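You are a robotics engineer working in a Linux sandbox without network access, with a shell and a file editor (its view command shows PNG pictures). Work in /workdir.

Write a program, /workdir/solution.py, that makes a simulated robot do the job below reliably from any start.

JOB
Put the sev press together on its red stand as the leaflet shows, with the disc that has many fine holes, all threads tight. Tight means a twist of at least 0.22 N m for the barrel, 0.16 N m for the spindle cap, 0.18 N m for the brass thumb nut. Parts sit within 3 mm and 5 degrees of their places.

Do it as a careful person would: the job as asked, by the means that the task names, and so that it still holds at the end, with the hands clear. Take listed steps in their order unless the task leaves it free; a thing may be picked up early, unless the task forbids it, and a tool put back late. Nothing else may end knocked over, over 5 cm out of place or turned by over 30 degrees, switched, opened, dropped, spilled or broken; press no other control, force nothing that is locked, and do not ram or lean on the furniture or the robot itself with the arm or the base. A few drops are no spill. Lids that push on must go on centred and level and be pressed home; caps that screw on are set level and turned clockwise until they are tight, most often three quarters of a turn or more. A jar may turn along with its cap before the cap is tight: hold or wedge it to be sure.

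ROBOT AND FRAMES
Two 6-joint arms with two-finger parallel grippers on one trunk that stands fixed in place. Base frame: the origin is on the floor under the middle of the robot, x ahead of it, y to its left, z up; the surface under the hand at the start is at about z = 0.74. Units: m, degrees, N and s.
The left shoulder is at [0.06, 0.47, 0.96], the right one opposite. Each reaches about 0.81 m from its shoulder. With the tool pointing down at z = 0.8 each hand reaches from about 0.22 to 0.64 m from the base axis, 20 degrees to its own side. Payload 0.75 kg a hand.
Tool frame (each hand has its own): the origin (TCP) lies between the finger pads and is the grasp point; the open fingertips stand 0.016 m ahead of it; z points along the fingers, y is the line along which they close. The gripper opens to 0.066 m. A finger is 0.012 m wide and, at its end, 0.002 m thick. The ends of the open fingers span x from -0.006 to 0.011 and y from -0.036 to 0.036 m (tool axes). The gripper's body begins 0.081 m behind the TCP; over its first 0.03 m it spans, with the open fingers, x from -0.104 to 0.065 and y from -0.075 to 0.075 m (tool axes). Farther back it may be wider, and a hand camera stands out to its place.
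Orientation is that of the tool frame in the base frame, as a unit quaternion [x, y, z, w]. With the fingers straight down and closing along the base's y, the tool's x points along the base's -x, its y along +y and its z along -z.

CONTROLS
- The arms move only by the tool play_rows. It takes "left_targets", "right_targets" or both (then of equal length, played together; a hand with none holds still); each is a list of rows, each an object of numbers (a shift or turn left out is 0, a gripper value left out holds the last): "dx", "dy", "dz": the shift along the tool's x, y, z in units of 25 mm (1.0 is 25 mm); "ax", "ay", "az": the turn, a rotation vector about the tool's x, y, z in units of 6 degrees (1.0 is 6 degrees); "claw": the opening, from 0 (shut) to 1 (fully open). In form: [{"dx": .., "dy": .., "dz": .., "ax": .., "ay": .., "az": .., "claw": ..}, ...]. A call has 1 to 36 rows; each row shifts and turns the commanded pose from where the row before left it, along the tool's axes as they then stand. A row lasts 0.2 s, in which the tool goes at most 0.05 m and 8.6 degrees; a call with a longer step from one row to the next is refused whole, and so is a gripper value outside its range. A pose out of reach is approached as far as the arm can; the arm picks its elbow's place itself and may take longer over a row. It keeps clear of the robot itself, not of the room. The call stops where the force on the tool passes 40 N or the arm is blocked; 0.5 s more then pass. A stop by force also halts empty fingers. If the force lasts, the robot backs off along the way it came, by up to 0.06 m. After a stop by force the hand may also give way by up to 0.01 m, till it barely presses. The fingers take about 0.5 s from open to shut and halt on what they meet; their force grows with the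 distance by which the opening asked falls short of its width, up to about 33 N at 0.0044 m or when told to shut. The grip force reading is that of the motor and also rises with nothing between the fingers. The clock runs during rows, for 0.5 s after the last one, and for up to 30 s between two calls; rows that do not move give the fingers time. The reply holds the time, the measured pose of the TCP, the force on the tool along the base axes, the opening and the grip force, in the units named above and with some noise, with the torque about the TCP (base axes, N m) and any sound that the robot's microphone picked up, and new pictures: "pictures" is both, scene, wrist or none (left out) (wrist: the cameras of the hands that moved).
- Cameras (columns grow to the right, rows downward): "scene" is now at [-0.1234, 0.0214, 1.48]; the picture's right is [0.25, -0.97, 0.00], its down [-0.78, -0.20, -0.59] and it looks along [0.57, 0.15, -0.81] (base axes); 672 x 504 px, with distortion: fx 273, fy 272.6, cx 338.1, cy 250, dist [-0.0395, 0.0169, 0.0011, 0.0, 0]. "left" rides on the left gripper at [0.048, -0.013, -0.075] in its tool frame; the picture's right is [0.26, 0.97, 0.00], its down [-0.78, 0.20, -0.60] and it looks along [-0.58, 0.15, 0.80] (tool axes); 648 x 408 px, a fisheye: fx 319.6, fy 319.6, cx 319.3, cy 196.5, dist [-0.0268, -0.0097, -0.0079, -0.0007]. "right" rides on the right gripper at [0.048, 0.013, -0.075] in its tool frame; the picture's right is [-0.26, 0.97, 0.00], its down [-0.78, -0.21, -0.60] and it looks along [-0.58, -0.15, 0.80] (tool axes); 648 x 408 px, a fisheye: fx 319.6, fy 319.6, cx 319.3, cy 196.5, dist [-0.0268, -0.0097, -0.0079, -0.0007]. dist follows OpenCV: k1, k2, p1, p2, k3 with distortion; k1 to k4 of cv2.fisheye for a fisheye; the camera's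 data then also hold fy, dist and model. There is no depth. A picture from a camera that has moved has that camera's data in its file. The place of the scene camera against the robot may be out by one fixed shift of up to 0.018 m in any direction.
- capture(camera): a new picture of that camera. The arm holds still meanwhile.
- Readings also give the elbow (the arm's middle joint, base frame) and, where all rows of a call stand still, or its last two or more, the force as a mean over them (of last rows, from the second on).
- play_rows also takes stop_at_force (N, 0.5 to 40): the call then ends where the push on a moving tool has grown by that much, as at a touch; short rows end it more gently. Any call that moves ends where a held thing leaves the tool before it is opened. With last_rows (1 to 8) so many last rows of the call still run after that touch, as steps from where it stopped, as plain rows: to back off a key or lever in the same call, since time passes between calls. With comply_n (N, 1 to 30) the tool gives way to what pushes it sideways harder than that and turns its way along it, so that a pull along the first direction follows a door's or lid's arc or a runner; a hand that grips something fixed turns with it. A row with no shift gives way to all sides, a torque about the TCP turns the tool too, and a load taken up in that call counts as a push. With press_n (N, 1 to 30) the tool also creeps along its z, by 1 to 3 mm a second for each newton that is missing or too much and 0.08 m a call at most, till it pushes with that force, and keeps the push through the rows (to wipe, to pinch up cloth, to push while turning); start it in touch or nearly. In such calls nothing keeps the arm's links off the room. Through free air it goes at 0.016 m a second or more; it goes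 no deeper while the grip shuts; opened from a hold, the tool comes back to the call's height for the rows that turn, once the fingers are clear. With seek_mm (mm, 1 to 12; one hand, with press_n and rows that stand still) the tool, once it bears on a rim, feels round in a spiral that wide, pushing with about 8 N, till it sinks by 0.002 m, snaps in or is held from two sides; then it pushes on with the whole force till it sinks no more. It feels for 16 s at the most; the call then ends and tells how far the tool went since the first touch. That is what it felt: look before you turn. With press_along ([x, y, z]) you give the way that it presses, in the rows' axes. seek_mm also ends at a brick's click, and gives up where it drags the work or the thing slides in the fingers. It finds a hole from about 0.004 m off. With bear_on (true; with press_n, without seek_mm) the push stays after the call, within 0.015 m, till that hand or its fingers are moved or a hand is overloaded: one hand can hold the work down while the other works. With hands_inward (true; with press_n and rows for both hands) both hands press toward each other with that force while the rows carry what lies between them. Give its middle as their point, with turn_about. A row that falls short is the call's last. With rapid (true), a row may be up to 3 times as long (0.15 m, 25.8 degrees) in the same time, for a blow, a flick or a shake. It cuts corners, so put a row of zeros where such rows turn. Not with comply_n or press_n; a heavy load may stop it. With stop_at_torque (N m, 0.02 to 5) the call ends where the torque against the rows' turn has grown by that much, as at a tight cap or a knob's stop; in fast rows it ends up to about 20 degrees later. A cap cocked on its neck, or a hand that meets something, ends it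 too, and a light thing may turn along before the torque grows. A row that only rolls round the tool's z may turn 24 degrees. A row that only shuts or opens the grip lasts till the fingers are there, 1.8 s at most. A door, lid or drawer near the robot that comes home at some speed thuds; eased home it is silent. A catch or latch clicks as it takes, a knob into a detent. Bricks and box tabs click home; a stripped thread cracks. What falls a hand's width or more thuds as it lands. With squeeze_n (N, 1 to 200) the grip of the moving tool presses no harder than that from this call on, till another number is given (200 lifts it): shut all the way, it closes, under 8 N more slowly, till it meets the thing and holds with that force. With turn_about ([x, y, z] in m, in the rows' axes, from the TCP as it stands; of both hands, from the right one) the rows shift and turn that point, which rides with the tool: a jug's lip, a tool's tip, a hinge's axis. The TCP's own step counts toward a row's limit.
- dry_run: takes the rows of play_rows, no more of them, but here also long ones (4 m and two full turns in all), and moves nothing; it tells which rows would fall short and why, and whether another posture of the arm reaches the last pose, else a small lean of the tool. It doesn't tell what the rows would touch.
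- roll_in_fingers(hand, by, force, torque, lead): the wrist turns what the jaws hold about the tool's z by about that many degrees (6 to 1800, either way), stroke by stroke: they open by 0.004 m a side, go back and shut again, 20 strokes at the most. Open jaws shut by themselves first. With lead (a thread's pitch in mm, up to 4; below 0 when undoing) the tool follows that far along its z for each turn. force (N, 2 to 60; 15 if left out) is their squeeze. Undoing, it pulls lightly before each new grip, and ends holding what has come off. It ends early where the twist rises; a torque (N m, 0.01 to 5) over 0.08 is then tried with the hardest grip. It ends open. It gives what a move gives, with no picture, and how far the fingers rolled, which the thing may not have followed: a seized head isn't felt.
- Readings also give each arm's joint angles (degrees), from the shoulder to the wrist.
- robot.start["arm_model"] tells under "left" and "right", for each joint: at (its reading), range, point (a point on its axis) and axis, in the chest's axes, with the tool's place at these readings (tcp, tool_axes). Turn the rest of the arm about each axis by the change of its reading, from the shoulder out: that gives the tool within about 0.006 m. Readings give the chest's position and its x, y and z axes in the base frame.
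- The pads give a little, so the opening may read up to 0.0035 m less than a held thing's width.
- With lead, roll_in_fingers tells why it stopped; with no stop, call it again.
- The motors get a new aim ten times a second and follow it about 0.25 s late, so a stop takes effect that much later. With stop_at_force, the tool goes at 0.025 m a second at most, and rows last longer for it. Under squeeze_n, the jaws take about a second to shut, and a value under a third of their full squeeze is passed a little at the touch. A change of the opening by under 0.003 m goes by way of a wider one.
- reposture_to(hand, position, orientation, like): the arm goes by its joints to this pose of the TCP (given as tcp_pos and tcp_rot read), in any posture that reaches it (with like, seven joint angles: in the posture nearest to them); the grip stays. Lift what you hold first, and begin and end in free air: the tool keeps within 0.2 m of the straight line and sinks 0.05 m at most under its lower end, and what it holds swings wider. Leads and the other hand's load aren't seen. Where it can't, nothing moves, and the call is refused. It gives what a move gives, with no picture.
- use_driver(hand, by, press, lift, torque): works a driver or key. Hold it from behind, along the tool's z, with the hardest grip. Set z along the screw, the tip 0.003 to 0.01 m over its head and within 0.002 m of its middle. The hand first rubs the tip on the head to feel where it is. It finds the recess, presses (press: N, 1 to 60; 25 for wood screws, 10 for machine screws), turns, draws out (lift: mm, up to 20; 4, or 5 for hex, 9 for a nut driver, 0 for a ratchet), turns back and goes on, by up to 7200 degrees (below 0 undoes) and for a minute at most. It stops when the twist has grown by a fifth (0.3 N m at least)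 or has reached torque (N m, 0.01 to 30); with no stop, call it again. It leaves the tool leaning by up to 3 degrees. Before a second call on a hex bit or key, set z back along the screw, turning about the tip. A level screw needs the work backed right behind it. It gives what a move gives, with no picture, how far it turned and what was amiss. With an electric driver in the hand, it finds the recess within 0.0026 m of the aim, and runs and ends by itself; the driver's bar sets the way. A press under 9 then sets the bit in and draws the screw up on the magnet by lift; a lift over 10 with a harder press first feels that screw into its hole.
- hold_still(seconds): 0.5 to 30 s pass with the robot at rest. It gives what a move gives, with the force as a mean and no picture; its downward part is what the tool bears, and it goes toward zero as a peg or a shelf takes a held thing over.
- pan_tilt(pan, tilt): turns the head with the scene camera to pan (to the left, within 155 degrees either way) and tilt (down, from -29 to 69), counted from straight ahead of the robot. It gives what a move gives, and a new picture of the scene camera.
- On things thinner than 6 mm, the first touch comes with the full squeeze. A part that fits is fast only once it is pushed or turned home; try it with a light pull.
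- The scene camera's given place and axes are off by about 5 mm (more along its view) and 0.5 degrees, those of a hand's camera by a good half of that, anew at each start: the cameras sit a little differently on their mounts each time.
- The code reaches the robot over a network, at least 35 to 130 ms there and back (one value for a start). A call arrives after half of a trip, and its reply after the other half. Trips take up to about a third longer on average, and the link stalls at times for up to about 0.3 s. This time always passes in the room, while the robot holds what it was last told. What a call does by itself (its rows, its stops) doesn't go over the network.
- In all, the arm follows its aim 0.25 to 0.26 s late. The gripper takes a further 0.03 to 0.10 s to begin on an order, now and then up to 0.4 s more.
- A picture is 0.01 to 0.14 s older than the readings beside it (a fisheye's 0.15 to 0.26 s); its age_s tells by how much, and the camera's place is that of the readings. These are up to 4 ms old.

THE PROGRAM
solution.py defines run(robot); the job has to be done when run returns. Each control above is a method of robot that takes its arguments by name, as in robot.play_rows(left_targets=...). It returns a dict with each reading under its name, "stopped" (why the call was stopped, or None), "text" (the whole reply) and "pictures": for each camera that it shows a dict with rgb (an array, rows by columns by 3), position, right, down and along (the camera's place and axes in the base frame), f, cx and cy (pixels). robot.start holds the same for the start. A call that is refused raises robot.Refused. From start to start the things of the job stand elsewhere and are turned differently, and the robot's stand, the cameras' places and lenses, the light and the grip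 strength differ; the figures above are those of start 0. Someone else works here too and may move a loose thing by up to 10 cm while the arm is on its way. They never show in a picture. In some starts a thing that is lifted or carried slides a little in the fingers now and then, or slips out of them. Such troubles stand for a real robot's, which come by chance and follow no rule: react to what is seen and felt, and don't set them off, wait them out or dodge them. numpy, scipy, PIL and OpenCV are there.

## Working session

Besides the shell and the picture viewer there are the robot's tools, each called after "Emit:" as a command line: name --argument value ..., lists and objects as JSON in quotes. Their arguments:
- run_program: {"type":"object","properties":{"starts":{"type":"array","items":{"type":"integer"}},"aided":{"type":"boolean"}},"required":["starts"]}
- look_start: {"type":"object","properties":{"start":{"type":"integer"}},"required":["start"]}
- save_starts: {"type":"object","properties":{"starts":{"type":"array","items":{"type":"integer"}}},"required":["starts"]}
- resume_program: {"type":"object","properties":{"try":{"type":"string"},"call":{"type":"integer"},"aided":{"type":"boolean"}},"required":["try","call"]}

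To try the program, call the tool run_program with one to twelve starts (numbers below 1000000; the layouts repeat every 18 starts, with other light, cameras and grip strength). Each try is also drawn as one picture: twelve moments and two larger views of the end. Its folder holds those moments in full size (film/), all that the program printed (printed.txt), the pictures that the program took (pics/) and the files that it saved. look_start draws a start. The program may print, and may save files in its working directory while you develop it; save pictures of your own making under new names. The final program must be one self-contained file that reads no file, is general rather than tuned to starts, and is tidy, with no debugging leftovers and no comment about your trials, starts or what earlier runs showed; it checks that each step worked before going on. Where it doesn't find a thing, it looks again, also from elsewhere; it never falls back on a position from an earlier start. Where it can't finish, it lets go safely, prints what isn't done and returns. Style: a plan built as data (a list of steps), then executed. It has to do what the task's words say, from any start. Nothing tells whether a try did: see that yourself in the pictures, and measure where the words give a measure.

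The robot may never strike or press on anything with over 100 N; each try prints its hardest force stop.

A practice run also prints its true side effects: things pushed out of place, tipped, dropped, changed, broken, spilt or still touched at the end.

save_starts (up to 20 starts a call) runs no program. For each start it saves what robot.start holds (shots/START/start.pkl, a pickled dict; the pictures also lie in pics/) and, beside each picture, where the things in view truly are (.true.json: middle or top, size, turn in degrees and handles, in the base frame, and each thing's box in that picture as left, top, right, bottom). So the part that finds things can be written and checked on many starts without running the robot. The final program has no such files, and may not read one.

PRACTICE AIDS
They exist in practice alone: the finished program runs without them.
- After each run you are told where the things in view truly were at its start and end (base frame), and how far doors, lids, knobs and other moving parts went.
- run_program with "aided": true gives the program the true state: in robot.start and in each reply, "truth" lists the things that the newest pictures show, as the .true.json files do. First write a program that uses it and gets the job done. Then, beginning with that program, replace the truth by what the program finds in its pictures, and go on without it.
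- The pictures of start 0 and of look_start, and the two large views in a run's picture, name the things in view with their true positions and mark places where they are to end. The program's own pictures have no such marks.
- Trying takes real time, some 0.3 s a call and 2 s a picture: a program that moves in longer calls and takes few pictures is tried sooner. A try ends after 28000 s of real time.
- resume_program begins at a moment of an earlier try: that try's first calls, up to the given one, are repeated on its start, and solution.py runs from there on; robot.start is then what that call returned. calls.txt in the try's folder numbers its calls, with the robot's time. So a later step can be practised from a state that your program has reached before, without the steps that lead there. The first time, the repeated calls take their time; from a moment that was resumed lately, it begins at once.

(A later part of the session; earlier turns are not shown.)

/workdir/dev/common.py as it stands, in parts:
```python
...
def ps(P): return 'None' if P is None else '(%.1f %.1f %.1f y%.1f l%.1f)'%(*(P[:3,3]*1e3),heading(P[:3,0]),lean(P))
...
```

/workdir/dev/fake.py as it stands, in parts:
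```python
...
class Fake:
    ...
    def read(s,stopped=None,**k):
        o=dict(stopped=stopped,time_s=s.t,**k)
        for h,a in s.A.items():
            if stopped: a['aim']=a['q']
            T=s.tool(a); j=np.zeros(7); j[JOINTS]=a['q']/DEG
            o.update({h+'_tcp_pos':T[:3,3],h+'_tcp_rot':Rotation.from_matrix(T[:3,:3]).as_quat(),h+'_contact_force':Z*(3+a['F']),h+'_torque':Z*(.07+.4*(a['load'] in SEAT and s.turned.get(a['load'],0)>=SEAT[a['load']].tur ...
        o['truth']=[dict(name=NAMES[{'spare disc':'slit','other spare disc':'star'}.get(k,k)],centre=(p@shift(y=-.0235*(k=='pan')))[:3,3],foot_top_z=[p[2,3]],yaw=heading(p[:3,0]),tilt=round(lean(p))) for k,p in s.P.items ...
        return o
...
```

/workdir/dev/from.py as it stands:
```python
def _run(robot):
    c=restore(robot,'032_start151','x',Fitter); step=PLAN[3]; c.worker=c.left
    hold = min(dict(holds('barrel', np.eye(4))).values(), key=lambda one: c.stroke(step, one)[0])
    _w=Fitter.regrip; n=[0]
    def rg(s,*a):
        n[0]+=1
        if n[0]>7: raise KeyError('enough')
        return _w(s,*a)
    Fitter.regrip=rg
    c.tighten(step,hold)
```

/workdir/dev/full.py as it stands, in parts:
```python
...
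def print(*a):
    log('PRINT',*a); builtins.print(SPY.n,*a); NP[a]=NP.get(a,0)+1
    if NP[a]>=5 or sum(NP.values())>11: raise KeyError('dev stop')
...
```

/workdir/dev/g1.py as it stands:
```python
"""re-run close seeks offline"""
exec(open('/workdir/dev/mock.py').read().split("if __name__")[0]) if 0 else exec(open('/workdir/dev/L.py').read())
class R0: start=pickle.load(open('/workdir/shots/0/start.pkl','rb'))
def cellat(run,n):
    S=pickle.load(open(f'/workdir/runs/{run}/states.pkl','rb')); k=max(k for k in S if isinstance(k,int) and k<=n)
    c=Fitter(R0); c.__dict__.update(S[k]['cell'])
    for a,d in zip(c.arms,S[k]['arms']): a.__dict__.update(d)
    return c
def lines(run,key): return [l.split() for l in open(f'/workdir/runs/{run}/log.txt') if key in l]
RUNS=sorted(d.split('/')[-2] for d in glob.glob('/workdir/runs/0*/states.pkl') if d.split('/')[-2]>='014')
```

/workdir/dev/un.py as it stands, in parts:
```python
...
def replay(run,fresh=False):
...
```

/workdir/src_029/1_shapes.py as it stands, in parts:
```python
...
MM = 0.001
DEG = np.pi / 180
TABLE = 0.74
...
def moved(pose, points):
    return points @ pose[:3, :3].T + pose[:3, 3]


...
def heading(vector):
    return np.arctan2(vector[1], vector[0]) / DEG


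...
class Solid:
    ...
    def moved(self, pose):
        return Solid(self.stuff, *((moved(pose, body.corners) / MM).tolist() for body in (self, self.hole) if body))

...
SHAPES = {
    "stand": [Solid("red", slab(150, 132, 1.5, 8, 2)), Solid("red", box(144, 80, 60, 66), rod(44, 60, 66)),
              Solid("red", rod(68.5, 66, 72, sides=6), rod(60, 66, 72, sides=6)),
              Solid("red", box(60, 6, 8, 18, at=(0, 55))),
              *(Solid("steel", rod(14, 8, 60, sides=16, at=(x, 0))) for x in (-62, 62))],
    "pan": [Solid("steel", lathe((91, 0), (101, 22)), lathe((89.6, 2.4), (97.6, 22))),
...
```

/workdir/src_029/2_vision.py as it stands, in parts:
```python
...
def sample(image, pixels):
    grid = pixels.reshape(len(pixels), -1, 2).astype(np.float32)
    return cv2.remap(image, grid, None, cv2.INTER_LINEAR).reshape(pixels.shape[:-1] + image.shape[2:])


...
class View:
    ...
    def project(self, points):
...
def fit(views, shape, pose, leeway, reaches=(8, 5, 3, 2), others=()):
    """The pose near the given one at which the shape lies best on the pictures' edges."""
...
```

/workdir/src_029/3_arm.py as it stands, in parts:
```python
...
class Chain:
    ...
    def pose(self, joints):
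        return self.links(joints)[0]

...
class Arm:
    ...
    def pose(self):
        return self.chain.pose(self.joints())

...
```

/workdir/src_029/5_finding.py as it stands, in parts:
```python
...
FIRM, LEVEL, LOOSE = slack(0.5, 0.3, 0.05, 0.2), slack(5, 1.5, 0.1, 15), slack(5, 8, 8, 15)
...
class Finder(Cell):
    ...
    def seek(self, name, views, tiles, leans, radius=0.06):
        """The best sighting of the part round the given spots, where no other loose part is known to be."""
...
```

View /tmp/s.png

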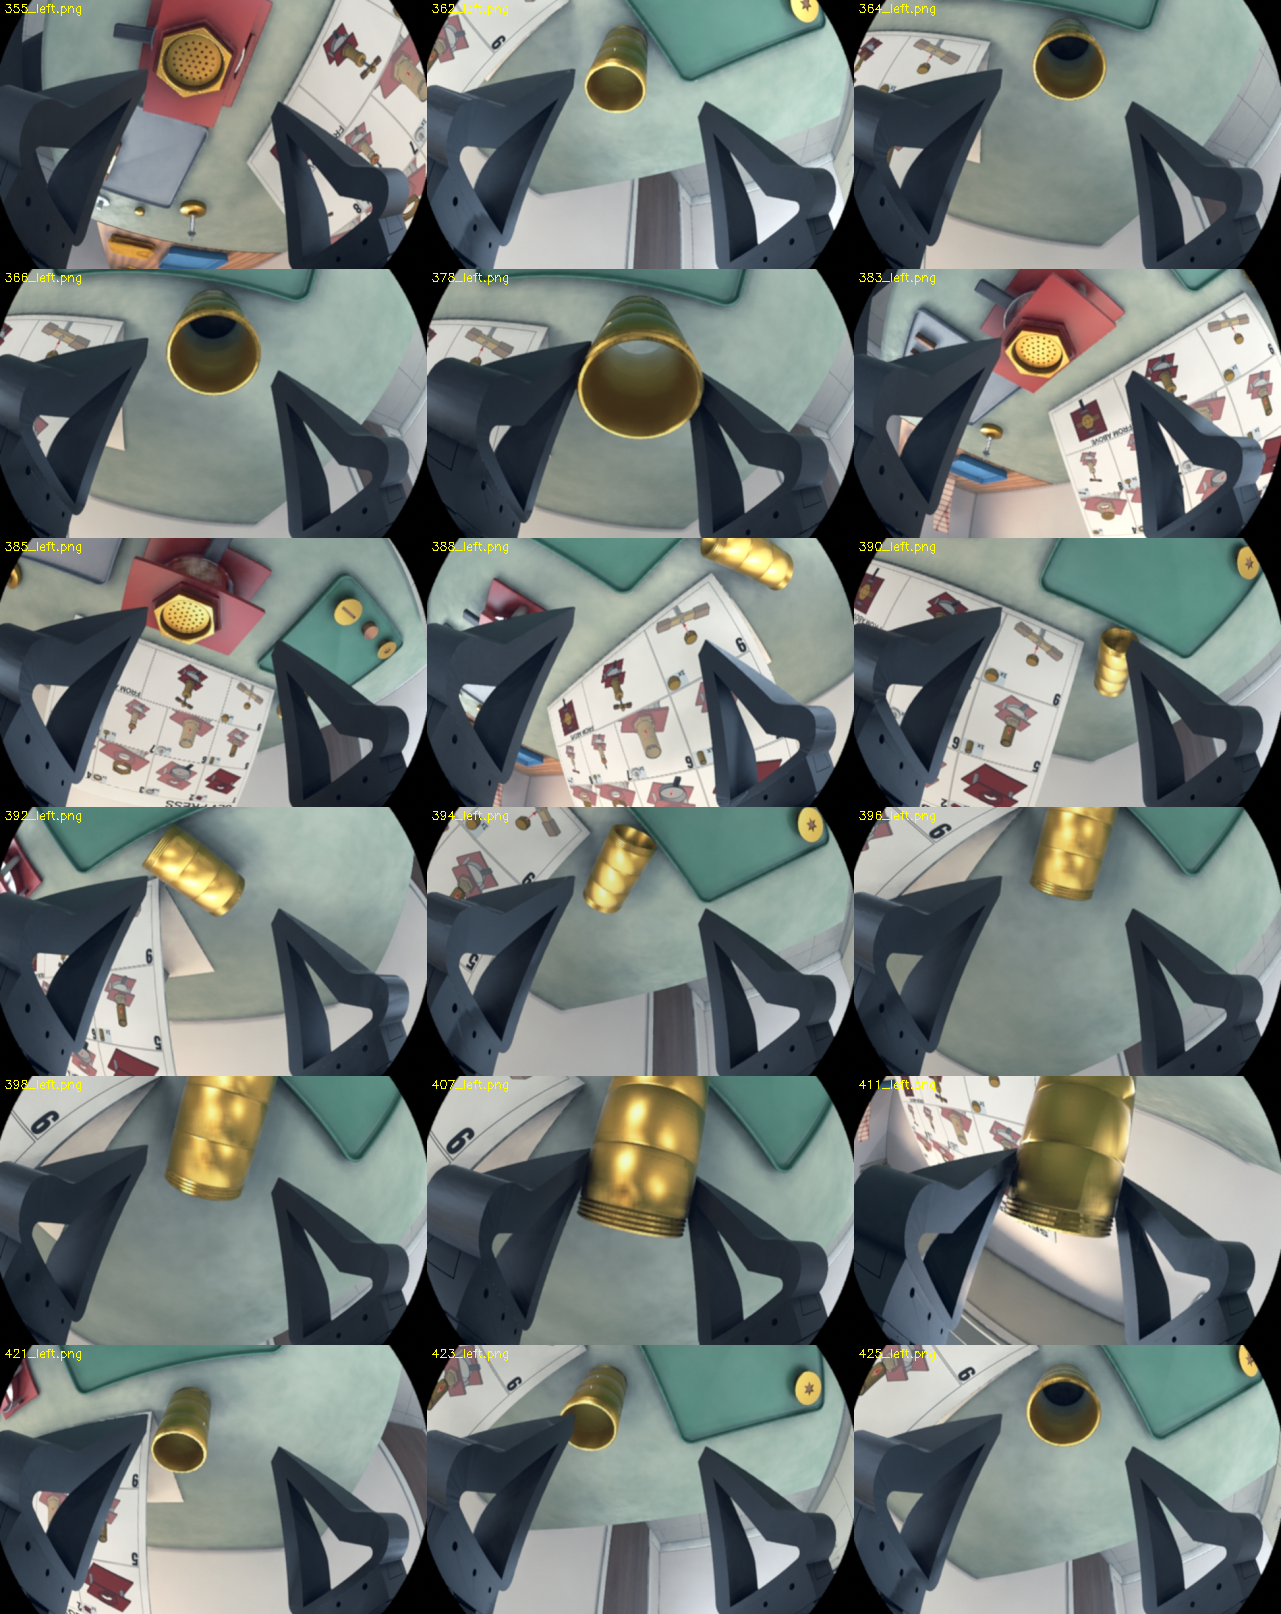

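```bash
cd /workdir && cat src/5_finding.py
```

```text
# ---------------------------------------------------------------- finding the parts

FIRM, LEVEL, LOOSE = slack(0.5, 0.3, 0.05, 0.2), slack(5, 1.5, 0.1, 15), slack(5, 8, 8, 15)
WIDE = (18, 12, 8, 5, 3, 2)
SURE, LIKELY = 0.5, 0.36
MANY = 16
POST = 14 * MM
DISC_FACE = grid(0.024, MM / 2).reshape(97, 97, 3)
HANDLE_UNDERSIDE = MM * np.array([(x, y, 3.2 * (abs(x) < 35)) for x, y in product(range(-57, 58), range(-8, 9, 4))])
SURVEY = {"right": [(0.35, -0.03), (0.55, -0.08), (0.45, -0.17), (0.55, -0.3), (0.42, -0.35), (0.33, -0.2)],
          "left": [(0.42, 0.52), (0.35, 0.32), (0.5, 0.32), (0.5, 0.08), (0.33, 0.08)]}
TILES = [np.array([x, y, TABLE]) for x in (0.28, 0.4, 0.52, 0.63) for y in np.arange(-0.36, 0.65, 0.12)]


def middle(name, pose):
    return moved(pose, np.mean(extent(name), axis=0))


def rests(name, leans):
    """The poses in which the part can lie at these leans, with its middle over the origin."""
    for tip in leans:
        pose = turn(X, tip)
        pose = shift(*-middle(name, pose)[:2], -moved(pose, corners(name))[:, 2].min()) @ pose
        period = PARTS[name].alike or (360 if tip % 180 else 1)
        yield from (turn(Z, yaw) @ pose for yaw in range(0, period, 6 if name == "handle" else 15))
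    if name in DISCS:
        yield shift(z=POST)


def best_views(views, points, least=0.05):
    rated = sorted(((view.sight(points), view) for view in views), key=lambda pair: -pair[0])
    return [view for sight, view in rated[:3] if sight > least]


def with_handle(views, pose, within=180):
    """The pan's pose, turned by no more than so many degrees to where its handle shows."""
    useful = best_views(views, moved(pose, part_points("pan")))
    return best_turn(useful, SHAPES["pan"], PAN_HANDLE, pose, sorted(range(-within, within), key=abs))


def shows_bore(views, pose):
    """Whether the nut is seen to lie at this pose with its dark bore upward."""
    for view in best_views(views, moved(pose, part_points("nut"))) if lean(pose) > 155 else []:
        rings = moved(fit([view], SHAPES["nut"], pose, LEVEL), MM * np.array([lathe((3.2, 0)), lathe((10.6, 0))]))
        bore, rim = np.median(sample(view.rgb, view.project(rings)).sum(2), axis=1)
        if bore < 0.6 * rim:
            return True
    return False


def dots(view, pose):
    """A map of the small dark dots that the view shows on a disc at this pose."""
    face = sample(view.rgb, view.project(moved(pose, DISC_FACE + 2 * MM * Z))).sum(2)
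    plain = cv2.morphologyEx(face + 1, cv2.MORPH_CLOSE, np.ones((11, 11)))
    dips = (1 - face / plain) * (norm(DISC_FACE, axis=2) < 0.02)
    return (dips > max(0.04, 0.4 * dips.max())).astype(np.uint8)


def holes(views, pose):
    """How many holes the disc shows in the view that shows most."""
    useful = best_views(views, moved(pose, part_points("disc")))
    return max((cv2.connectedComponents(dots(view, pose))[0] - 1 for view in useful), default=0)


def plane_of_holes(views, seat):
    """The pose, in this seat or over it, at which two views agree best on where the disc's holes are."""
    def agreement(pose):
        one, other = (cv2.GaussianBlur(255 * dots(view, pose), (0, 0), 1) for view in (views[0], views[-1]))
        return cv2.matchTemplate(one, other[3:-3, 3:-3], cv2.TM_CCOEFF_NORMED).max() + 0.15 * (pose is seat)

    aslant = [seat @ shift(z=rise * MM) @ turn(Z, yaw) @ turn(X, tip)
              for yaw, tip, rise in product(range(0, 360, 15), range(14, 64, 7), (1, 4.5, 8))]
    return max([seat, shift(z=12 * MM) @ seat, *aslant], key=agreement)


class Finder(Cell):
    """Keeps track of where the parts and the press are."""

    def floors(self, points):
        """The height of the table, tray or press under each point."""
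        fixed = [(SHAPES[name], self.places[name]) for name in [*self.places.keys() - PARTS.keys(), *self.mounted]]
        points = points * (1, 1, 0) + TABLE * Z
        eye = points.mean(0) + 8 * Z
        return TABLE + 8 * np.maximum(0, 1 - cast(fixed, eye, points)[0] / norm(points - eye, axis=1))

    def around(self, name, pose):
        """The shapes that may hide some of the named thing."""
        reach = 0.12 + norm(extent(name)[1][:2])
        return [(SHAPES[other], place) for other, place in self.places.items()
                if other != name and "tray" not in other and norm(between(pose, place)[:2]) < reach]

    def appraise(self, name, views, pose):
        """Fits the thing in each view by itself, since their places don't agree to the millimetre."""
        shape, others = SHAPES[name], self.around(name, pose)
        found = [sighting([view], shape, fit([view], shape, pose, LEVEL, others=others), others)
                 for view in best_views(views, moved(pose, part_points(name)))]
        best = max(found, key=lambda one: one.evidence, default=Sighting(pose))
        return Sighting(best.pose, sum(one.due for one in found), sum(one.seen for one in found))

    def credit(self, found):
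        """The evidence for a sighting: more if the part is upright, less if the hand has missed it in this pose."""
        misses = [pose for pose in self.misses
                  if norm(between(pose, found.pose)[:3]) < 8 * MM and abs(lean(pose) - lean(found.pose)) < 20]
        return found.evidence + 5 * (lean(found.pose) < 20) - 5 * len(misses) - 100 * (found.share < 0.3)

    def seek(self, name, views, tiles, leans, radius=0.06):
        """The best sighting of the part round the given spots, where no other loose part is known to be."""
        rated, step = [], 5 * MM if radius > 0.03 else 2.5 * MM
        for tile in tiles:
            shifts = grid(radius, step)
            for other in self.places.keys() & PARTS.keys() - {name}:
                if other not in self.mounted or (name, other) == ("piston", "barrel"):
                    away = norm((tile + shifts - self.places[other][:3, 3])[:, :2], axis=1)
                    shifts = shifts[away > extent(other)[1][1] + extent(name)[1][1] - 8 * MM]
            if "leaflet" in self.places:
                x, y, _ = moved(inv(self.places["leaflet"]), tile + shifts).T
                shifts = shifts[(y < extent("leaflet")[0][1]) | (np.abs(x) > extent("leaflet")[1][0])]
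            useful = best_views(views, tile + shifts) if len(shifts) else []
            if useful:
                shifts[:, 2] = self.floors(tile + shifts) - TABLE
                poses = [shift(*tile[:2], TABLE) @ rest for rest in rests(name, leans)]
                rated += peaks(useful, SHAPES[name], poses, shifts, step)
        poses = [pose for tip in leans for pose in likeliest([p for p in rated if abs(lean(p[1]) - tip) < 1], 5)]
        poses += [self.places[name]] if name in self.places else []
        found = sorted((self.appraise(name, views, pose) for pose in poses), key=self.credit)
        upturned = [one for one in found if name == "nut" and one.share > found[-1].share - 0.15
                    and norm(between(one.pose, found[-1].pose)[:2]) < 6 * MM and shows_bore(views, one.pose)]
        found = (upturned or found)[-2:]
        if name == "pan":
            found = [self.appraise(name, views, with_handle(views, one.pose)) for one in found]
        if name == "handle":
            found = [self.propped(views, one, 2) for one in found]
        best = max(found, key=self.credit, default=Sighting(np.eye(4)))
        doubtful = found if best.share < 0.8 and name != "handle" else []
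        askew = [rival for one in doubtful for rival in self.leaning(name, views, one.pose)]
        return max([best, *(rival for rival in askew if rival.share > best.share + 0.07)], key=self.credit)

    def propped(self, views, found, margin):
        """The handle's sighting, or one that is better by the margin in which it is propped on a rail or a rim."""
        useful = best_views(views, moved(found.pose, part_points("handle")))
        level = shift(*middle("handle", found.pose)[:2]) @ turn(Z, heading(found.pose[:3, 0]))
        floors = self.floors(moved(level, HANDLE_UNDERSIDE)) - HANDLE_UNDERSIDE[:, 2]
        ends = {end: floors[end * HANDLE_UNDERSIDE[:, 0] > 0.05].min() for end in (-1, 1)}
        poses = [shift(z=ends[end] + 0.057 * tip * DEG) @ level @ turn(Y, end * tip)
                 for end, tip in product(ends, (0, 4.5, 6.5, 8.5, 11))]
        rivals = []
        for pose in [*poses, shift(z=floors.max()) @ level] if useful else []:
            rated = peaks(useful, SHAPES["handle"], [spun(pose, yaw) for yaw in (-4, 0, 4)], grid(0.012, MM), MM)
            rivals.append(self.appraise("handle", views, *likeliest(rated, 1)))
        return max([found, *rivals], key=lambda one: self.credit(one) + margin * (one is found))

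    def leaning(self, name, views, pose):
        """Sightings of the part near this pose in which it leans on something."""
        useful = best_views(views, moved(pose, part_points(name)))
        tips = 12 * DEG * np.array([pose[:3, 0], np.cross(Z, pose[:3, 0])])
        for tip in (0 * Z, *tips, *-tips) if len(useful) > 1 else ():
            start = nudged(pose, np.r_[4 * MM * tip.any() * Z, tip])
            tilted = fit(useful, SHAPES[name], start, LOOSE, WIDE, self.around(name, pose))
            if lean(tilted) > (2 if name == "pan" else 6):
                yield self.appraise(name, views, tilted)

    def survey(self):
        """Seeks the parts that are missing all over the table, from new sides till all are found."""
        for bearing in (0, 35, -35):
            if PARTS.keys() <= self.places.keys():
                return
            views = []
            for arm in (self.right, self.left):
                views += [self.view_from(arm, np.r_[spot, TABLE], bearing, 25, 0.3, 0) for spot in SURVEY[arm.side]]
            views = [view for view in views if view]
            self.review(views)
            for name in PARTS:
                if name not in self.places:
                    found = self.seek(name, views, TILES, (0,))
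                    if found.share < PARTS[name].shows + 0.05:
                        found = max(found, self.seek(name, views, TILES, PARTS[name].falls), key=self.credit)
                    if found.share > PARTS[name].shows - (0.12 if bearing else 0.04):
                        self.places[name] = found.pose
            loose = [name for name in DISCS if name in self.places and name not in self.mounted]
            self.places.update(zip(loose, sorted(map(self.places.get, loose), key=lambda pose: -holes(views, pose))))

    def close_views(self, point, slant, distance, arm=None, count=2, screens=()):
        """Pictures of the point from different sides, which change from one time to the next."""
        arm = arm or min(self.arms, key=lambda one: norm(point - one.chain.shoulder) - 0.04 * one.sign)
        views, swerve = [], next(self.swerves)
        for lower, roll, bearing in product((0, 10, 20, -20), (0, 160, -160), (-38, 38, 0, -76, 76)):
            view = self.view_from(arm, point, bearing + swerve, abs(slant + lower), distance, roll, screens)
            views += [view] if view else []
            if len(views) == count:
                break
        return views

    def locate(self, name):
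        """Makes sure from close by where and how the part lies; seeks farther if it has gone."""
        leans = (0, *PARTS[name].falls)
        for _ in range(4):
            self.survey()
            if name not in self.places:
                break
            spot = middle(name, self.places[name])
            distance = 0.15 + norm(extent(name)[1] - extent(name)[0]) / 2
            screens = [other for other in ["stand", *self.mounted] if self.distance(spot[None], [other], 1) > 0.02]
            views = self.close_views(spot, 30, distance, screens=screens)
            self.review(views, [name])
            found = self.seek(name, views, [spot], leans, 0.03)
            enough = PARTS[name].shows - 0.06 * (norm((middle(name, found.pose) - spot)[:2]) < 6 * MM)
            if name == "disc":
                enough = LIKELY if holes(views, found.pose) > MANY else 1
            if found.share > enough:
                self.places[name] = found.pose
                return
            found = self.seek(name, views, spot + grid(0.12, 0.12), leans)
            if found.share > PARTS[name].shows - 0.1 and norm(middle(name, found.pose) - spot) > 5 * MM:
                self.places[name] = found.pose
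            else:
                del self.places[name]
        raise Trouble(f"the {name} is not to be found")

    def confirm(self, name, view):
        """Corrects the part's place by a last look from where the hand is about to take it."""
        pose = self.places[name]
        poses = [spun(pose, yaw) for yaw in (range(-12, 13, 3) if PARTS[name].alike else [0])]
        found = search([view], SHAPES[name], poses, 12 * MM, 1.5 * MM, LEVEL, others=self.around(name, pose))
        if name == "handle" and lean(pose) < 20:
            found = self.propped([view], found, 12)
        if found.share < max(0.31, PARTS[name].shows - 0.16):
            raise Trouble(f"the {name} is no longer where it was")
        self.places[name] = with_handle([view], found.pose, 24) if name == "pan" else found.pose

    def review(self, views, without=()):
        """Follows the things that these views show well, in case they have been moved."""
        for name in self.places.keys() - {"leaflet", *self.mounted, *without}:
            pose, tray = self.places[name], "tray" in name
            useful = best_views(views, moved(pose, part_points(name)), 0.25)
            found = self.appraise(name, useful, pose)
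            if found.share > SURE and name != "stand":
                self.put_down(name, found.pose)
            if useful and found.share < (0.8 if tray else SURE):
                quarters = range(0, 360, 90) if tray and len(useful) > 2 else [0]
                poses = [spun(pose, quarter + yaw) for quarter in quarters for yaw in range(-24, 25, 6)]
                rated = peaks(useful, SHAPES[name], poses, grid(0.03 if name in DISCS else 0.11, 5 * MM), 5 * MM)
                rival = max((self.appraise(name, useful, one) for one in likeliest(rated, 4)), key=self.credit)
                if rival.share > max(SURE, found.share) + 0.08 and rival.evidence > max(found.evidence, 0) + 15:
                    self.put_down(name, rival.pose)

    def put_down(self, name, seen):
        """Notes that the thing has slid and turned to where it is seen, with all that is mounted on it."""
        pose = self.places[name]
        change = nudged(pose, between(pose, seen) * (1, 1, 0, 0, 0, 1)) @ inv(pose)
        for each in [name, *self.mounted] if name == "stand" else [name]:
            self.places[each] = change @ self.places[each]

    def press(self, origin):
        """The shape of the stand with all that is mounted on it, about this origin."""
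        return [solid.moved(inv(origin) @ self.places[name]) for name in ["stand", *self.mounted]
                if name not in ("disc", "piston") for solid in SHAPES[name]]

    def find_press(self, views, height, others=(), widely=True):
        """Corrects the place of the press so that it is truest at this height; returns how far it was off."""
        centre = self.places["stand"] @ shift(z=height)
        shape = self.press(centre)
        found = sighting(views, shape, fit(views, shape, centre, FIRM, others=others), others)
        searches = [(12 * MM, [0]), (0.11, range(-32, 33, 8))] if widely else []
        for radius, yaws in searches:
            if found.share < 0.7:
                poses = [centre @ turn(Z, yaw) for yaw in yaws]
                rival = search(views, shape, poses, radius, radius / 22, slack(5, 0.5, 0.05, 5), others=others)
                if rival.share > max(SURE, found.share + 0.1) and rival.evidence > max(found.evidence, 0) + 20:
                    found = rival
        if found.share > LIKELY:
            self.put_down("stand", found.pose)
        elif widely and found.due > 40:
            raise Trouble("the press is no longer where it was")
        return norm(between(centre, self.places["stand"])[:2])

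    def locate_press(self):
        """Looks at the press from two sides with an empty hand."""
        height = max(moved(self.places[name], corners(name))[:, 2].max() for name in ["stand", *self.mounted]) - TABLE
        self.find_press(self.close_views(moved(self.places["stand"], height / 2 * Z), 35, 0.25, self.left), height)
```

```bash
cd /workdir && export OPENBLAS_NUM_THREADS=1 && cat > /tmp/r2.py <<'E'
exec(open('/workdir/dev/un.py').read())
run='032_start151'
c,V=replay(run)
vs=[V(392),V(394)]
f=c.seek('barrel',vs,[np.array([.56,.5,TABLE])],(90,),0.1); print(f.share,ps(f.pose),f.pose[:3,2])
ims=[]
def strip(v,P):
    P=fit([v],SHAPES['barrel'],P,LEVEL)
    e=moved(inv(P),v.place[:3,3]); b=heading(e)
    pts=np.array([[[.0247*np.cos((b+a)*DEG),.0247*np.sin((b+a)*DEG),z*MM] for z in np.arange(-4,92,.1)] for a in np.arange(-50,50,1)])
    im=sample(v.rgb,v.project(moved(P,pts))); im=im/im.max()*255
    im=np.ascontiguousarray(im[...,::-1].astype(np.uint8))
    for z in range(0,89,11): cv2.line(im,(40+z*10,0),(40+z*10,8),(255,0,0),1)
    return im
for n in (388,392,394,396,398): ims.append(strip(V(n),f.pose))
vs=[V(359),V(362)]
g=c.seek('barrel',vs,[np.array([.54,.48,TABLE])],(0,),0.1); print(g.share,ps(g.pose))
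ims+=[strip(v,g.pose) for v in vs]
vs=[V(421),V(423)]
g=c.seek('barrel',vs,[np.array([.54,.48,TABLE])],(0,),0.1); print(g.share,ps(g.pose))
ims+=[strip(v,g.pose) for v in vs]
cv2.imwrite('/tmp/s.png',np.vstack(ims))
E
python3 /tmp/r2.py; for f in runs/02[59]_start*/log.txt; do awk '/PICK left barrel/{p=1} p&&/advance left/{l=$0} p&&/ twist /{print FILENAME, l; print "     ",$0; exit}' $f | cut -c1-170; done
```

```text
0.8638538426258131 (533.7 491.6 764.1 y121.1 l90.0) [ 0.8561  0.5168 -0.0001]
0.6517363507914006 (550.0 545.8 740.1 y0.9 l0.0)
0.6500362330423326 (575.2 514.6 740.6 y-1.1 l0.0)
runs/025_start103/log.txt 317 678s advance left 6.9 [0.3 -0.4 6.9 | -0.0 -0.4 0.1] P 16.0 (0.7 -1.2 78.0 y31.0 t0)
      318 682s twist 0 False (-0.2 -0.0 78.5 y37.1 l0.0) P 1.6 T -0.04 true (0.7 -1.2 78.0 y-29.0 t0) (373.0 169.0 740.0 y17.0 l0.0)
runs/025_start110/log.txt 332 631s advance left 6.6 [0.0 -0.2 6.6 | -0.2 -0.1 -0.1] P 13.9 (1.0 1.0 78.0 y-110.0 t0)
      333 635s twist 0 False (0.0 -0.1 78.4 y75.1 l0.3) P -3.3 T 0.01 true (1.0 1.0 78.0 y-170.0 t0) (520.0 144.0 740.0 y-92.0 l0.0)
runs/025_start111/log.txt 263 525s advance left 5.9 [0.4 -0.4 5.9 | -0.4 -0.6 0.1] P 13.4 (-0.7 0.8 78.0 y-177.0 t0)
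      264 530s twist 0 False (0.0 0.4 78.2 y-153.5 l0.3) P -3.8 T -0.08 true (0.1 1.4 78.0 y123.0 t1) (474.0 69.0 740.0 y-131.0 l0.0)
runs/025_start112/log.txt 360 739s advance left 7.4 [0.5 -0.3 7.4 | -0.4 -0.9 -0.1] P 13.9 (1.0 0.0 78.0 y-110.0 t0)
      361 743s twist 0 False (0.7 -0.6 79.2 y0.5 l0.5) P 7.6 T -0.07 true (1.0 0.0 78.0 y-169.0 t0) (487.0 62.0 740.0 y-2.0 l0.0)
runs/025_start118/log.txt 325 649s advance left 4.6 [0.6 -0.3 4.6 | -0.0 -0.8 -0.4] P 13.5 (0.0 0.0 78.0 y35.0 t0)
      326 652s twist 0 False (-0.2 -0.4 76.1 y-40.1 l0.3) P -4.8 T -0.01 true (0.1 -1.0 78.0 y-25.0 t0) (442.0 197.0 740.0 y86.0 l0.0)
runs/025_start119/log.txt 267 535s advance left 6.4 [0.1 0.2 6.4 | -0.0 0.2 0.1] P 14.7 (-0.2 1.0 78.0 y35.0 t1)
      268 540s twist 0 False (-1.1 1.1 78.6 y116.9 l0.1) P -2.1 T -0.14 true (-0.2 1.0 78.0 y-24.0 t1) (478.0 67.0 740.0 y-100.0 l0.0)
runs/025_start120/log.txt 280 574s advance left 6.3 [0.4 -1.7 6.3 | -0.8 -0.1 -0.2] P 16.0 (1.0 0.1 78.0 y-122.0 t0)
      281 578s twist 0 False (0.3 -0.2 78.1 y-165.4 l0.1) P 9.4 T 0.06 true (-0.1 1.0 78.0 y178.0 t0) (428.0 60.0 740.0 y-93.0 l0.0)
runs/025_start125/log.txt 290 596s advance left 7.5 [0.8 -0.4 7.5 | -0.0 -0.3 -0.0] P 15.3 (1.0 -0.0 78.0 y-123.0 t0)
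      291 601s twist 0 False (0.1 -0.7 79.5 y-45.5 l0.3) P -1.2 T -0.03 true (1.0 -0.0 78.0 y177.0 t0) (445.0 196.0 740.0 y92.0 l0.0)
runs/029_start130/log.txt 262 563s advance left 7.3 [0.4 -0.9 7.3 | -0.2 -0.6 -0.3] P 13.4 (2.0 0.1 78.0 y-116.0 t1)
      263 567s twist 0 False (1.3 -1.2 79.6 y0.3 l0.5) P 8.9 T 0.02 true (3.0 -0.9 78.0 y-176.0 t2) (486.0 62.0 740.0 y-2.0 l0.0)
runs/029_start131/log.txt 302 618s advance left 6.8 [0.7 -1.4 6.8 | -0.4 -0.1 -0.1] P 14.5 (1.0 1.0 78.0 y-18.0 t1)
      303 622s twist 0 False (1.0 -1.6 77.8 y-160.4 l0.1) P 10.3 T -0.05 true (1.0 0.0 78.0 y-77.0 t0) (427.0 194.0 740.0 y-90.0 l0.0)
runs/029_start133/log.txt 249 559s advance left 6.3 [-0.3 -0.0 6.3 | 0.2 -0.2 -0.1] P 13.7 (1.1 0.9 78.0 y102.0 t1)
      250 562s twist 0 False (-0.2 -0.2 78.2 y128.0 l0.3) P 6.7 T 0.04 true (1.1 0.9 78.0 y42.0 t1) (442.0 215.0 740.0 y-85.0 l0.0)
runs/029_start134/log.txt 303 644s advance left 6.5 [0.3 0.1 6.5 | -0.3 -0.2 -0.0] P 12.6 (0.6 1.3 78.0 y-99.0 t1)
      304 647s twist 0 False (-0.7 0.1 78.2 y163.3 l0.4) P 8.0 T -0.01 true (0.6 1.3 78.0 y-159.0 t1) (440.0 168.0 740.0 y-111.0 l0.0)
runs/029_start135/log.txt 313 677s advance left 7.0 [0.8 -0.7 7.0 | -0.3 -0.3 0.0] P 14.4 (-1.0 -0.0 78.0 y-38.0 t0)
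      314 680s twist 0 False (0.4 0.7 78.6 y148.3 l0.2) P 8.8 T -0.05 true (-1.0 -0.0 78.0 y-98.0 t0) (393.0 104.0 740.0 y178.0 l0.0)
runs/029_start136/log.txt 274 597s advance left 7.9 [0.5 -0.5 7.9 | 0.1 -0.2 -0.1] P 13.2 (1.0 0.1 78.0 y20.0 t0)
      275 600s twist 0 False (0.0 -0.0 79.3 y-36.7 l0.3) P -2.7 T -0.06 true (0.0 0.0 78.0 y-39.0 t0) (442.0 197.0 740.0 y85.0 l0.0)
runs/029_start137/log.txt 260 554s advance left 6.9 [0.4 -0.5 6.9 | 0.2 -0.4 -0.1] P 12.2 (0.0 -0.0 78.0 y55.0 t0)
      261 557s twist 0 False (-1.0 0.9 79.2 y175.2 l0.4) P -4.7 T -0.22 true (0.0 -0.0 78.0 y-5.0 t0) (478.0 67.0 740.0 y-100.0 l0.0)
runs/029_start138/log.txt 262 571s advance left 7.6 [0.0 -0.9 7.6 | -0.3 -0.4 -0.1] P 14.8 (0.9 1.1 78.0 y-135.0 t1)
      263 574s twist 0 False (0.2 -1.0 79.1 y-167.5 l0.3) P 11.8 T -0.01 true (0.9 1.1 78.0 y165.0 t0) (428.0 60.0 740.0 y-93.0 l0.0)
```

View /tmp/s.png

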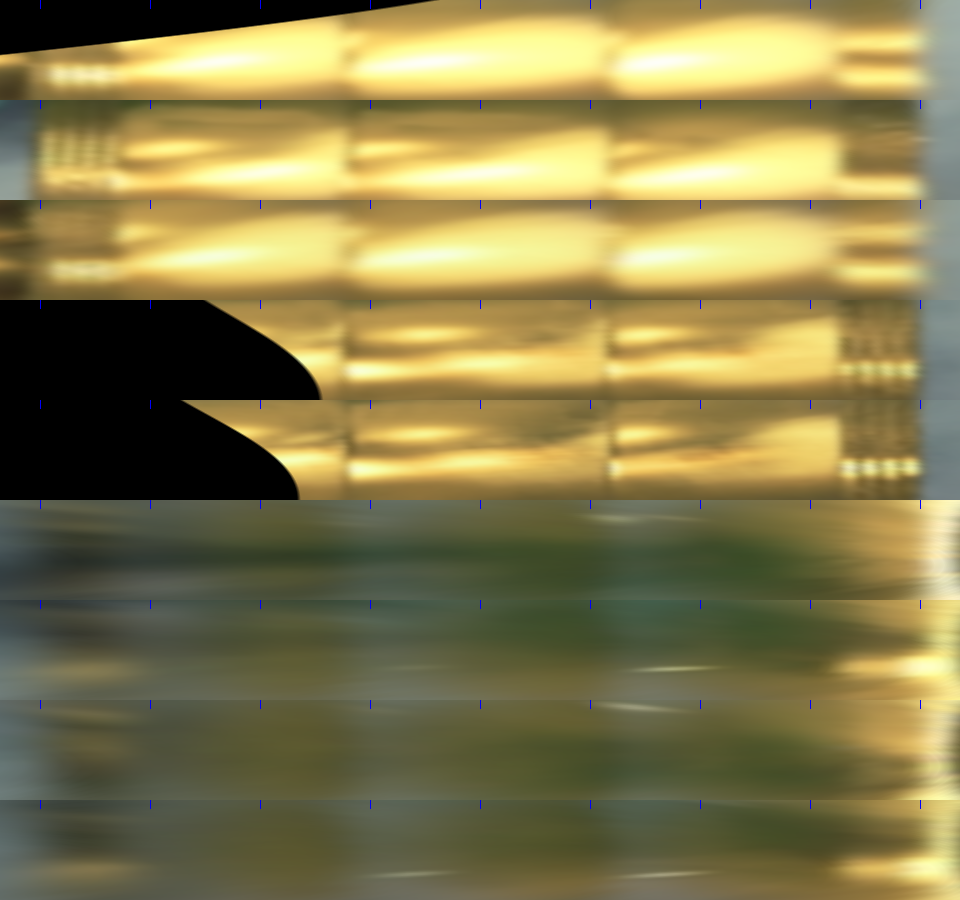

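```bash
cd /workdir && export OPENBLAS_NUM_THREADS=1 && grep -h -E "PICK.*handle|LAY.*handle|MARK" runs/029_start136/log.txt runs/025_start118/log.txt | cut -c1-120; ls runs/032_start154/pics | grep png | sort -n | sed 's/.png//; s/_left/L/; s/_right/R/' | tr '\n' ' '; diff src_028/6_handling.py src/6_handling.py | head -150
```

```text
38 105s MARK cal0
61 149s MARK cal
113 289s MARK pan
167 400s MARK ring
204 464s MARK disc
351 765s MARK barrel
434 897s MARK piston
600 1218s MARK cap
608 1238s PICK left handle tilt (-30, 0) eff 1.75 open 33 (551.7 67.4 749.3 y80.0 l0.0)
624 1266s LAY left handle (480.0 450.0 744.0 y140.0 l0.0)
636 1289s PICK left handle tilt (0, 0) eff 0.02 open 33 (483.9 448.2 744.5 y140.0 l0.0)
691 1364s MARK handle
857 1752s MARK nut
865 1779s MARK handle
920 1857s MARK nut
932 1906s MARK pan
38 102s MARK cal0
61 144s MARK cal
151 358s MARK pan
191 416s MARK ring
233 478s MARK disc
410 823s MARK barrel
579 1216s MARK cal
607 1294s MARK cal
650 1416s MARK cal
000L 000R 000_scene 005_scene 008L 011L 013L 016L 018L 021L 023L 026L 028L 031L 035R 038R 040R 043R 046R 048R 051R 054R 056R 059R 061R 063R 066R 070L 072L 074L 077L 079L 082L 084L 087L 089L 092L 098L 100L 103L 105L 108L 110L 121L 125L 127L 129L 132L 134L 136L 146L 148L 150L 153L 155L 157L 160L 162L 178L 180L 182L 184L 187L 189L 198L 200L 202L 219L 221L 224L 226L 228L 230L 245L 247L 249L 252L 254L 256L 267L 269L 272L 282L 284L 288R 290R 292R 294R 306R 308R 320L 322L 324L 326L 336L 338L 341L 363L 379L 392L 425L 441L 455L 458L 462R 465R 468R 470R 484R 486R 497L 499L 501L 503L 515L 517L 519L 546L 548L 551L 554L 556L 558L 568L 581L 590L 592L 594L 596L 606L 615L 617L 650L 662L 676L 699L 720L 722L 725L 727L 729L 731L 735L 737L 739L 741L 743L 745L 749L 751L 753L 756L 758L 760L 764L 766L 768L 770L 772L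 774L 778L 780L 782L 784L 786L 788L 793L 795L 797L 799L 801L 803L 807L 809L 811L 813L 815L 817L 821L 823L 826L 828L 830L 832L 836L 838L 840L 842L 844L 846L 849R 851R 865R 868R 879L 881L 883L 885L 894L 896L 898L 941L 943L 946R 948R 952L 954L 967L 970L 980L 982L 984L 986L 1000L 1002L 1004L 1006L 1008L 1010L 1023L 1025L 1027L 1052L 1064L 1076L 1088L 1099L 1112L 1125L 1127L 1129L 1131L 1133L 1135L 1139L 1175L 1204L 1219L 1227L 1248L 1250L 1252L 1254L 1256L 1258L 6a7
> ALL_TILTS = (-46, *TILTS, 46)
22a24,28
>     def way(self, pose):
>         """Poses of the tool from its first look at the part to its last."""
>         first = tallness(self.name)
>         return [self.tool(pose) @ shift(z=-back) for back in np.linspace(first, min(0.035, first - 0.03), 4)]
> 
30c36
< def pinches(name, pose):
---
> def pinches(name, pose, end):
32a39
>     pose = pose @ shift(*np.array(part.end) * end * MM)
38c45
<         return middle(name, pose) + (width / 2 - 6) * MM * Z, [axis, -axis], part.thick * MM
---
>         return middle(name, pose) + (width / 2 - 6) * MM * Z, [axis, -axis], part.thick[abs(end)] * MM
44c51
< def holds(name, pose, tilts=TILTS, cants=(0,), ends=(0,)):
---
> def holds(name, pose, tilts=TILTS, cants=(0,), end=0):
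47c54
<     The hand tilts about the line of shutting and cants across it; it can take the handle by its ends, -1 and 1.
---
>     The hand tilts about the line of shutting and cants across it; it takes the part by an end if that is 1 or -1.
50c57
<     point, directions, width = pinches(name, pose)
---
>     point, directions, width = pinches(name, pose, end)
52c59
<     for (index, across), tilt, cant, end in product(enumerate(directions), tilts, cants, ends):
---
>     for (index, across), tilt, cant in product(enumerate(directions), tilts, cants):
54c61
<         tool = shift(*point + end * 44 * MM * pose[:3, 0]) @ level @ turn(Y, tilt) @ DOWN @ inv(PINCH)
---
>         tool = shift(*point) @ level @ turn(Y, tilt) @ DOWN @ inv(PINCH)
91c98
<         steps = [between(tool @ PINCH, missed @ PINCH) for _, missed in self.misses]
---
>         steps = [between(tool @ PINCH, missed @ PINCH) for missed in self.stale]
94c101
<     def grips(self, arm, name, pose, *ways):
---
>     def grips(self, arm, name, pose, tilts=TILTS, cants=(0,), end=0):
96,97c103,104
<         width, found = pinches(name, pose)[2], []
<         for kind, hold in holds(name, pose, *ways):
---
>         width, found = pinches(name, pose, end)[2], []
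>         for kind, hold in holds(name, pose, tilts, cants, end):
100a108
>                     and self.clearance(moved(above, PALM_POINTS)) > 5 * MM
104c112
<                 effort = self.effort(arm, tool, opening, name) + (14 - margin) / 10 + self.staleness(tool)
---
>                 effort = self.effort(arm, tool, opening, name) + (14 - margin) / 10 + self.staleness(tool) + abs(end)
109a118
>         self.stale.append(grip.tool(self.places[name]))
111c120
<         self.misses.append((self.places[name], grip.tool(self.places[name])))
---
>         self.misses.append(self.places[name])
113c122
<         arm.slide(grip.tool(self.places[name]) @ shift(z=-min(0.035, tallness(name) - 0.03)), rest=2)
---
>         arm.slide(grip.way(self.places[name])[-1], rest=2)
116,117c125,126
<         self.misses.clear()
<         arm.slide(shift(z=0.03) @ arm.pose(), rest=2)
---
>         self.misses, self.stale = [], []
>         self.lift(arm)
120a130
>         way = grip.way(self.places[grip.name])
122c132,147
<         self.travel(grip.arm, grip.tool(self.places[grip.name]) @ shift(z=-tallness(grip.name)))
---
>         self.spread(grip.arm, way, grip.opening)
>         self.travel(grip.arm, way[0])
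> 
>     def lift(self, arm):
>         """Raises the load, after a step aside if it or the hand is under something."""
>         def rooms(step):
>             way = [step * (part, part, 1) for part in (0.33, 0.67)] + [step + up * MM * Z for up in range(0, 31, 5)]
>             return [self.clearance(points + at) for at in way]
> 
>         points = moved(arm.pose(), np.r_[hand_points(round(arm.width / MM)), moved(arm.hold, part_points(arm.load))])
>         straight = rooms(4 * MM * Z)
>         if min(straight) < min(straight[0], MM):
>             steps = [moved(turn(Z, bearing), (reach * X + 4 * Z) * MM)
>                      for reach, bearing in [(0, 0), *product((10, 22, 36), range(0, 360, 30))]]
>             arm.slide(shift(*max(steps, key=lambda step: min(2 * MM, *rooms(step)) - norm(step) / 20)) @ arm.pose())
>         arm.slide(shift(z=0.03) @ arm.pose(), rest=2)
166c191
<         arm.grip(OPEN)
---
>         self.spread(arm, [arm.pose()], arm.reading("width"))
261c286
<         arm, above = grip.arm, shift(z=0.04) @ grip.tool(goal)
---
>         arm, above, hand = grip.arm, shift(z=0.04) @ grip.tool(goal), hand_points(round(grip.opening / MM))
262a288
>                 and all(self.clearance(moved(tool, hand), [grip.name]) > 3 * MM for tool in [above, *grip.way(goal)])
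294,295c320
<         all_ways = [(-15, 0, 15), (-1, 0, 1) if name == "handle" else (0,)]
<         for ways in [all_ways] if len(self.misses) > 1 else [[], all_ways]:
---
>         for cants in [(0,), (-15, 0, 15), (-28, 28), (-40, 40)][len(self.stale) > 1:]:
297,299c322,324
<             for arm in self.arms:
<                 for grip in self.grips(arm, name, self.places[name], (-46, *TILTS, 46), *ways):
<                     easiest.setdefault((arm, grip.kind, round(grip.hold[0, 2]), round(grip.hold[1, 2])), grip)
---
>             for arm, end in product(self.arms, (-1, 0, 1) if name == "handle" and any(cants) else [0]):
>                 for grip in self.grips(arm, name, self.places[name], ALL_TILTS, cants, end):
>                     easiest.setdefault((arm, end, grip.kind, round(grip.hold[0, 2]), round(grip.hold[1, 2])), grip)
```

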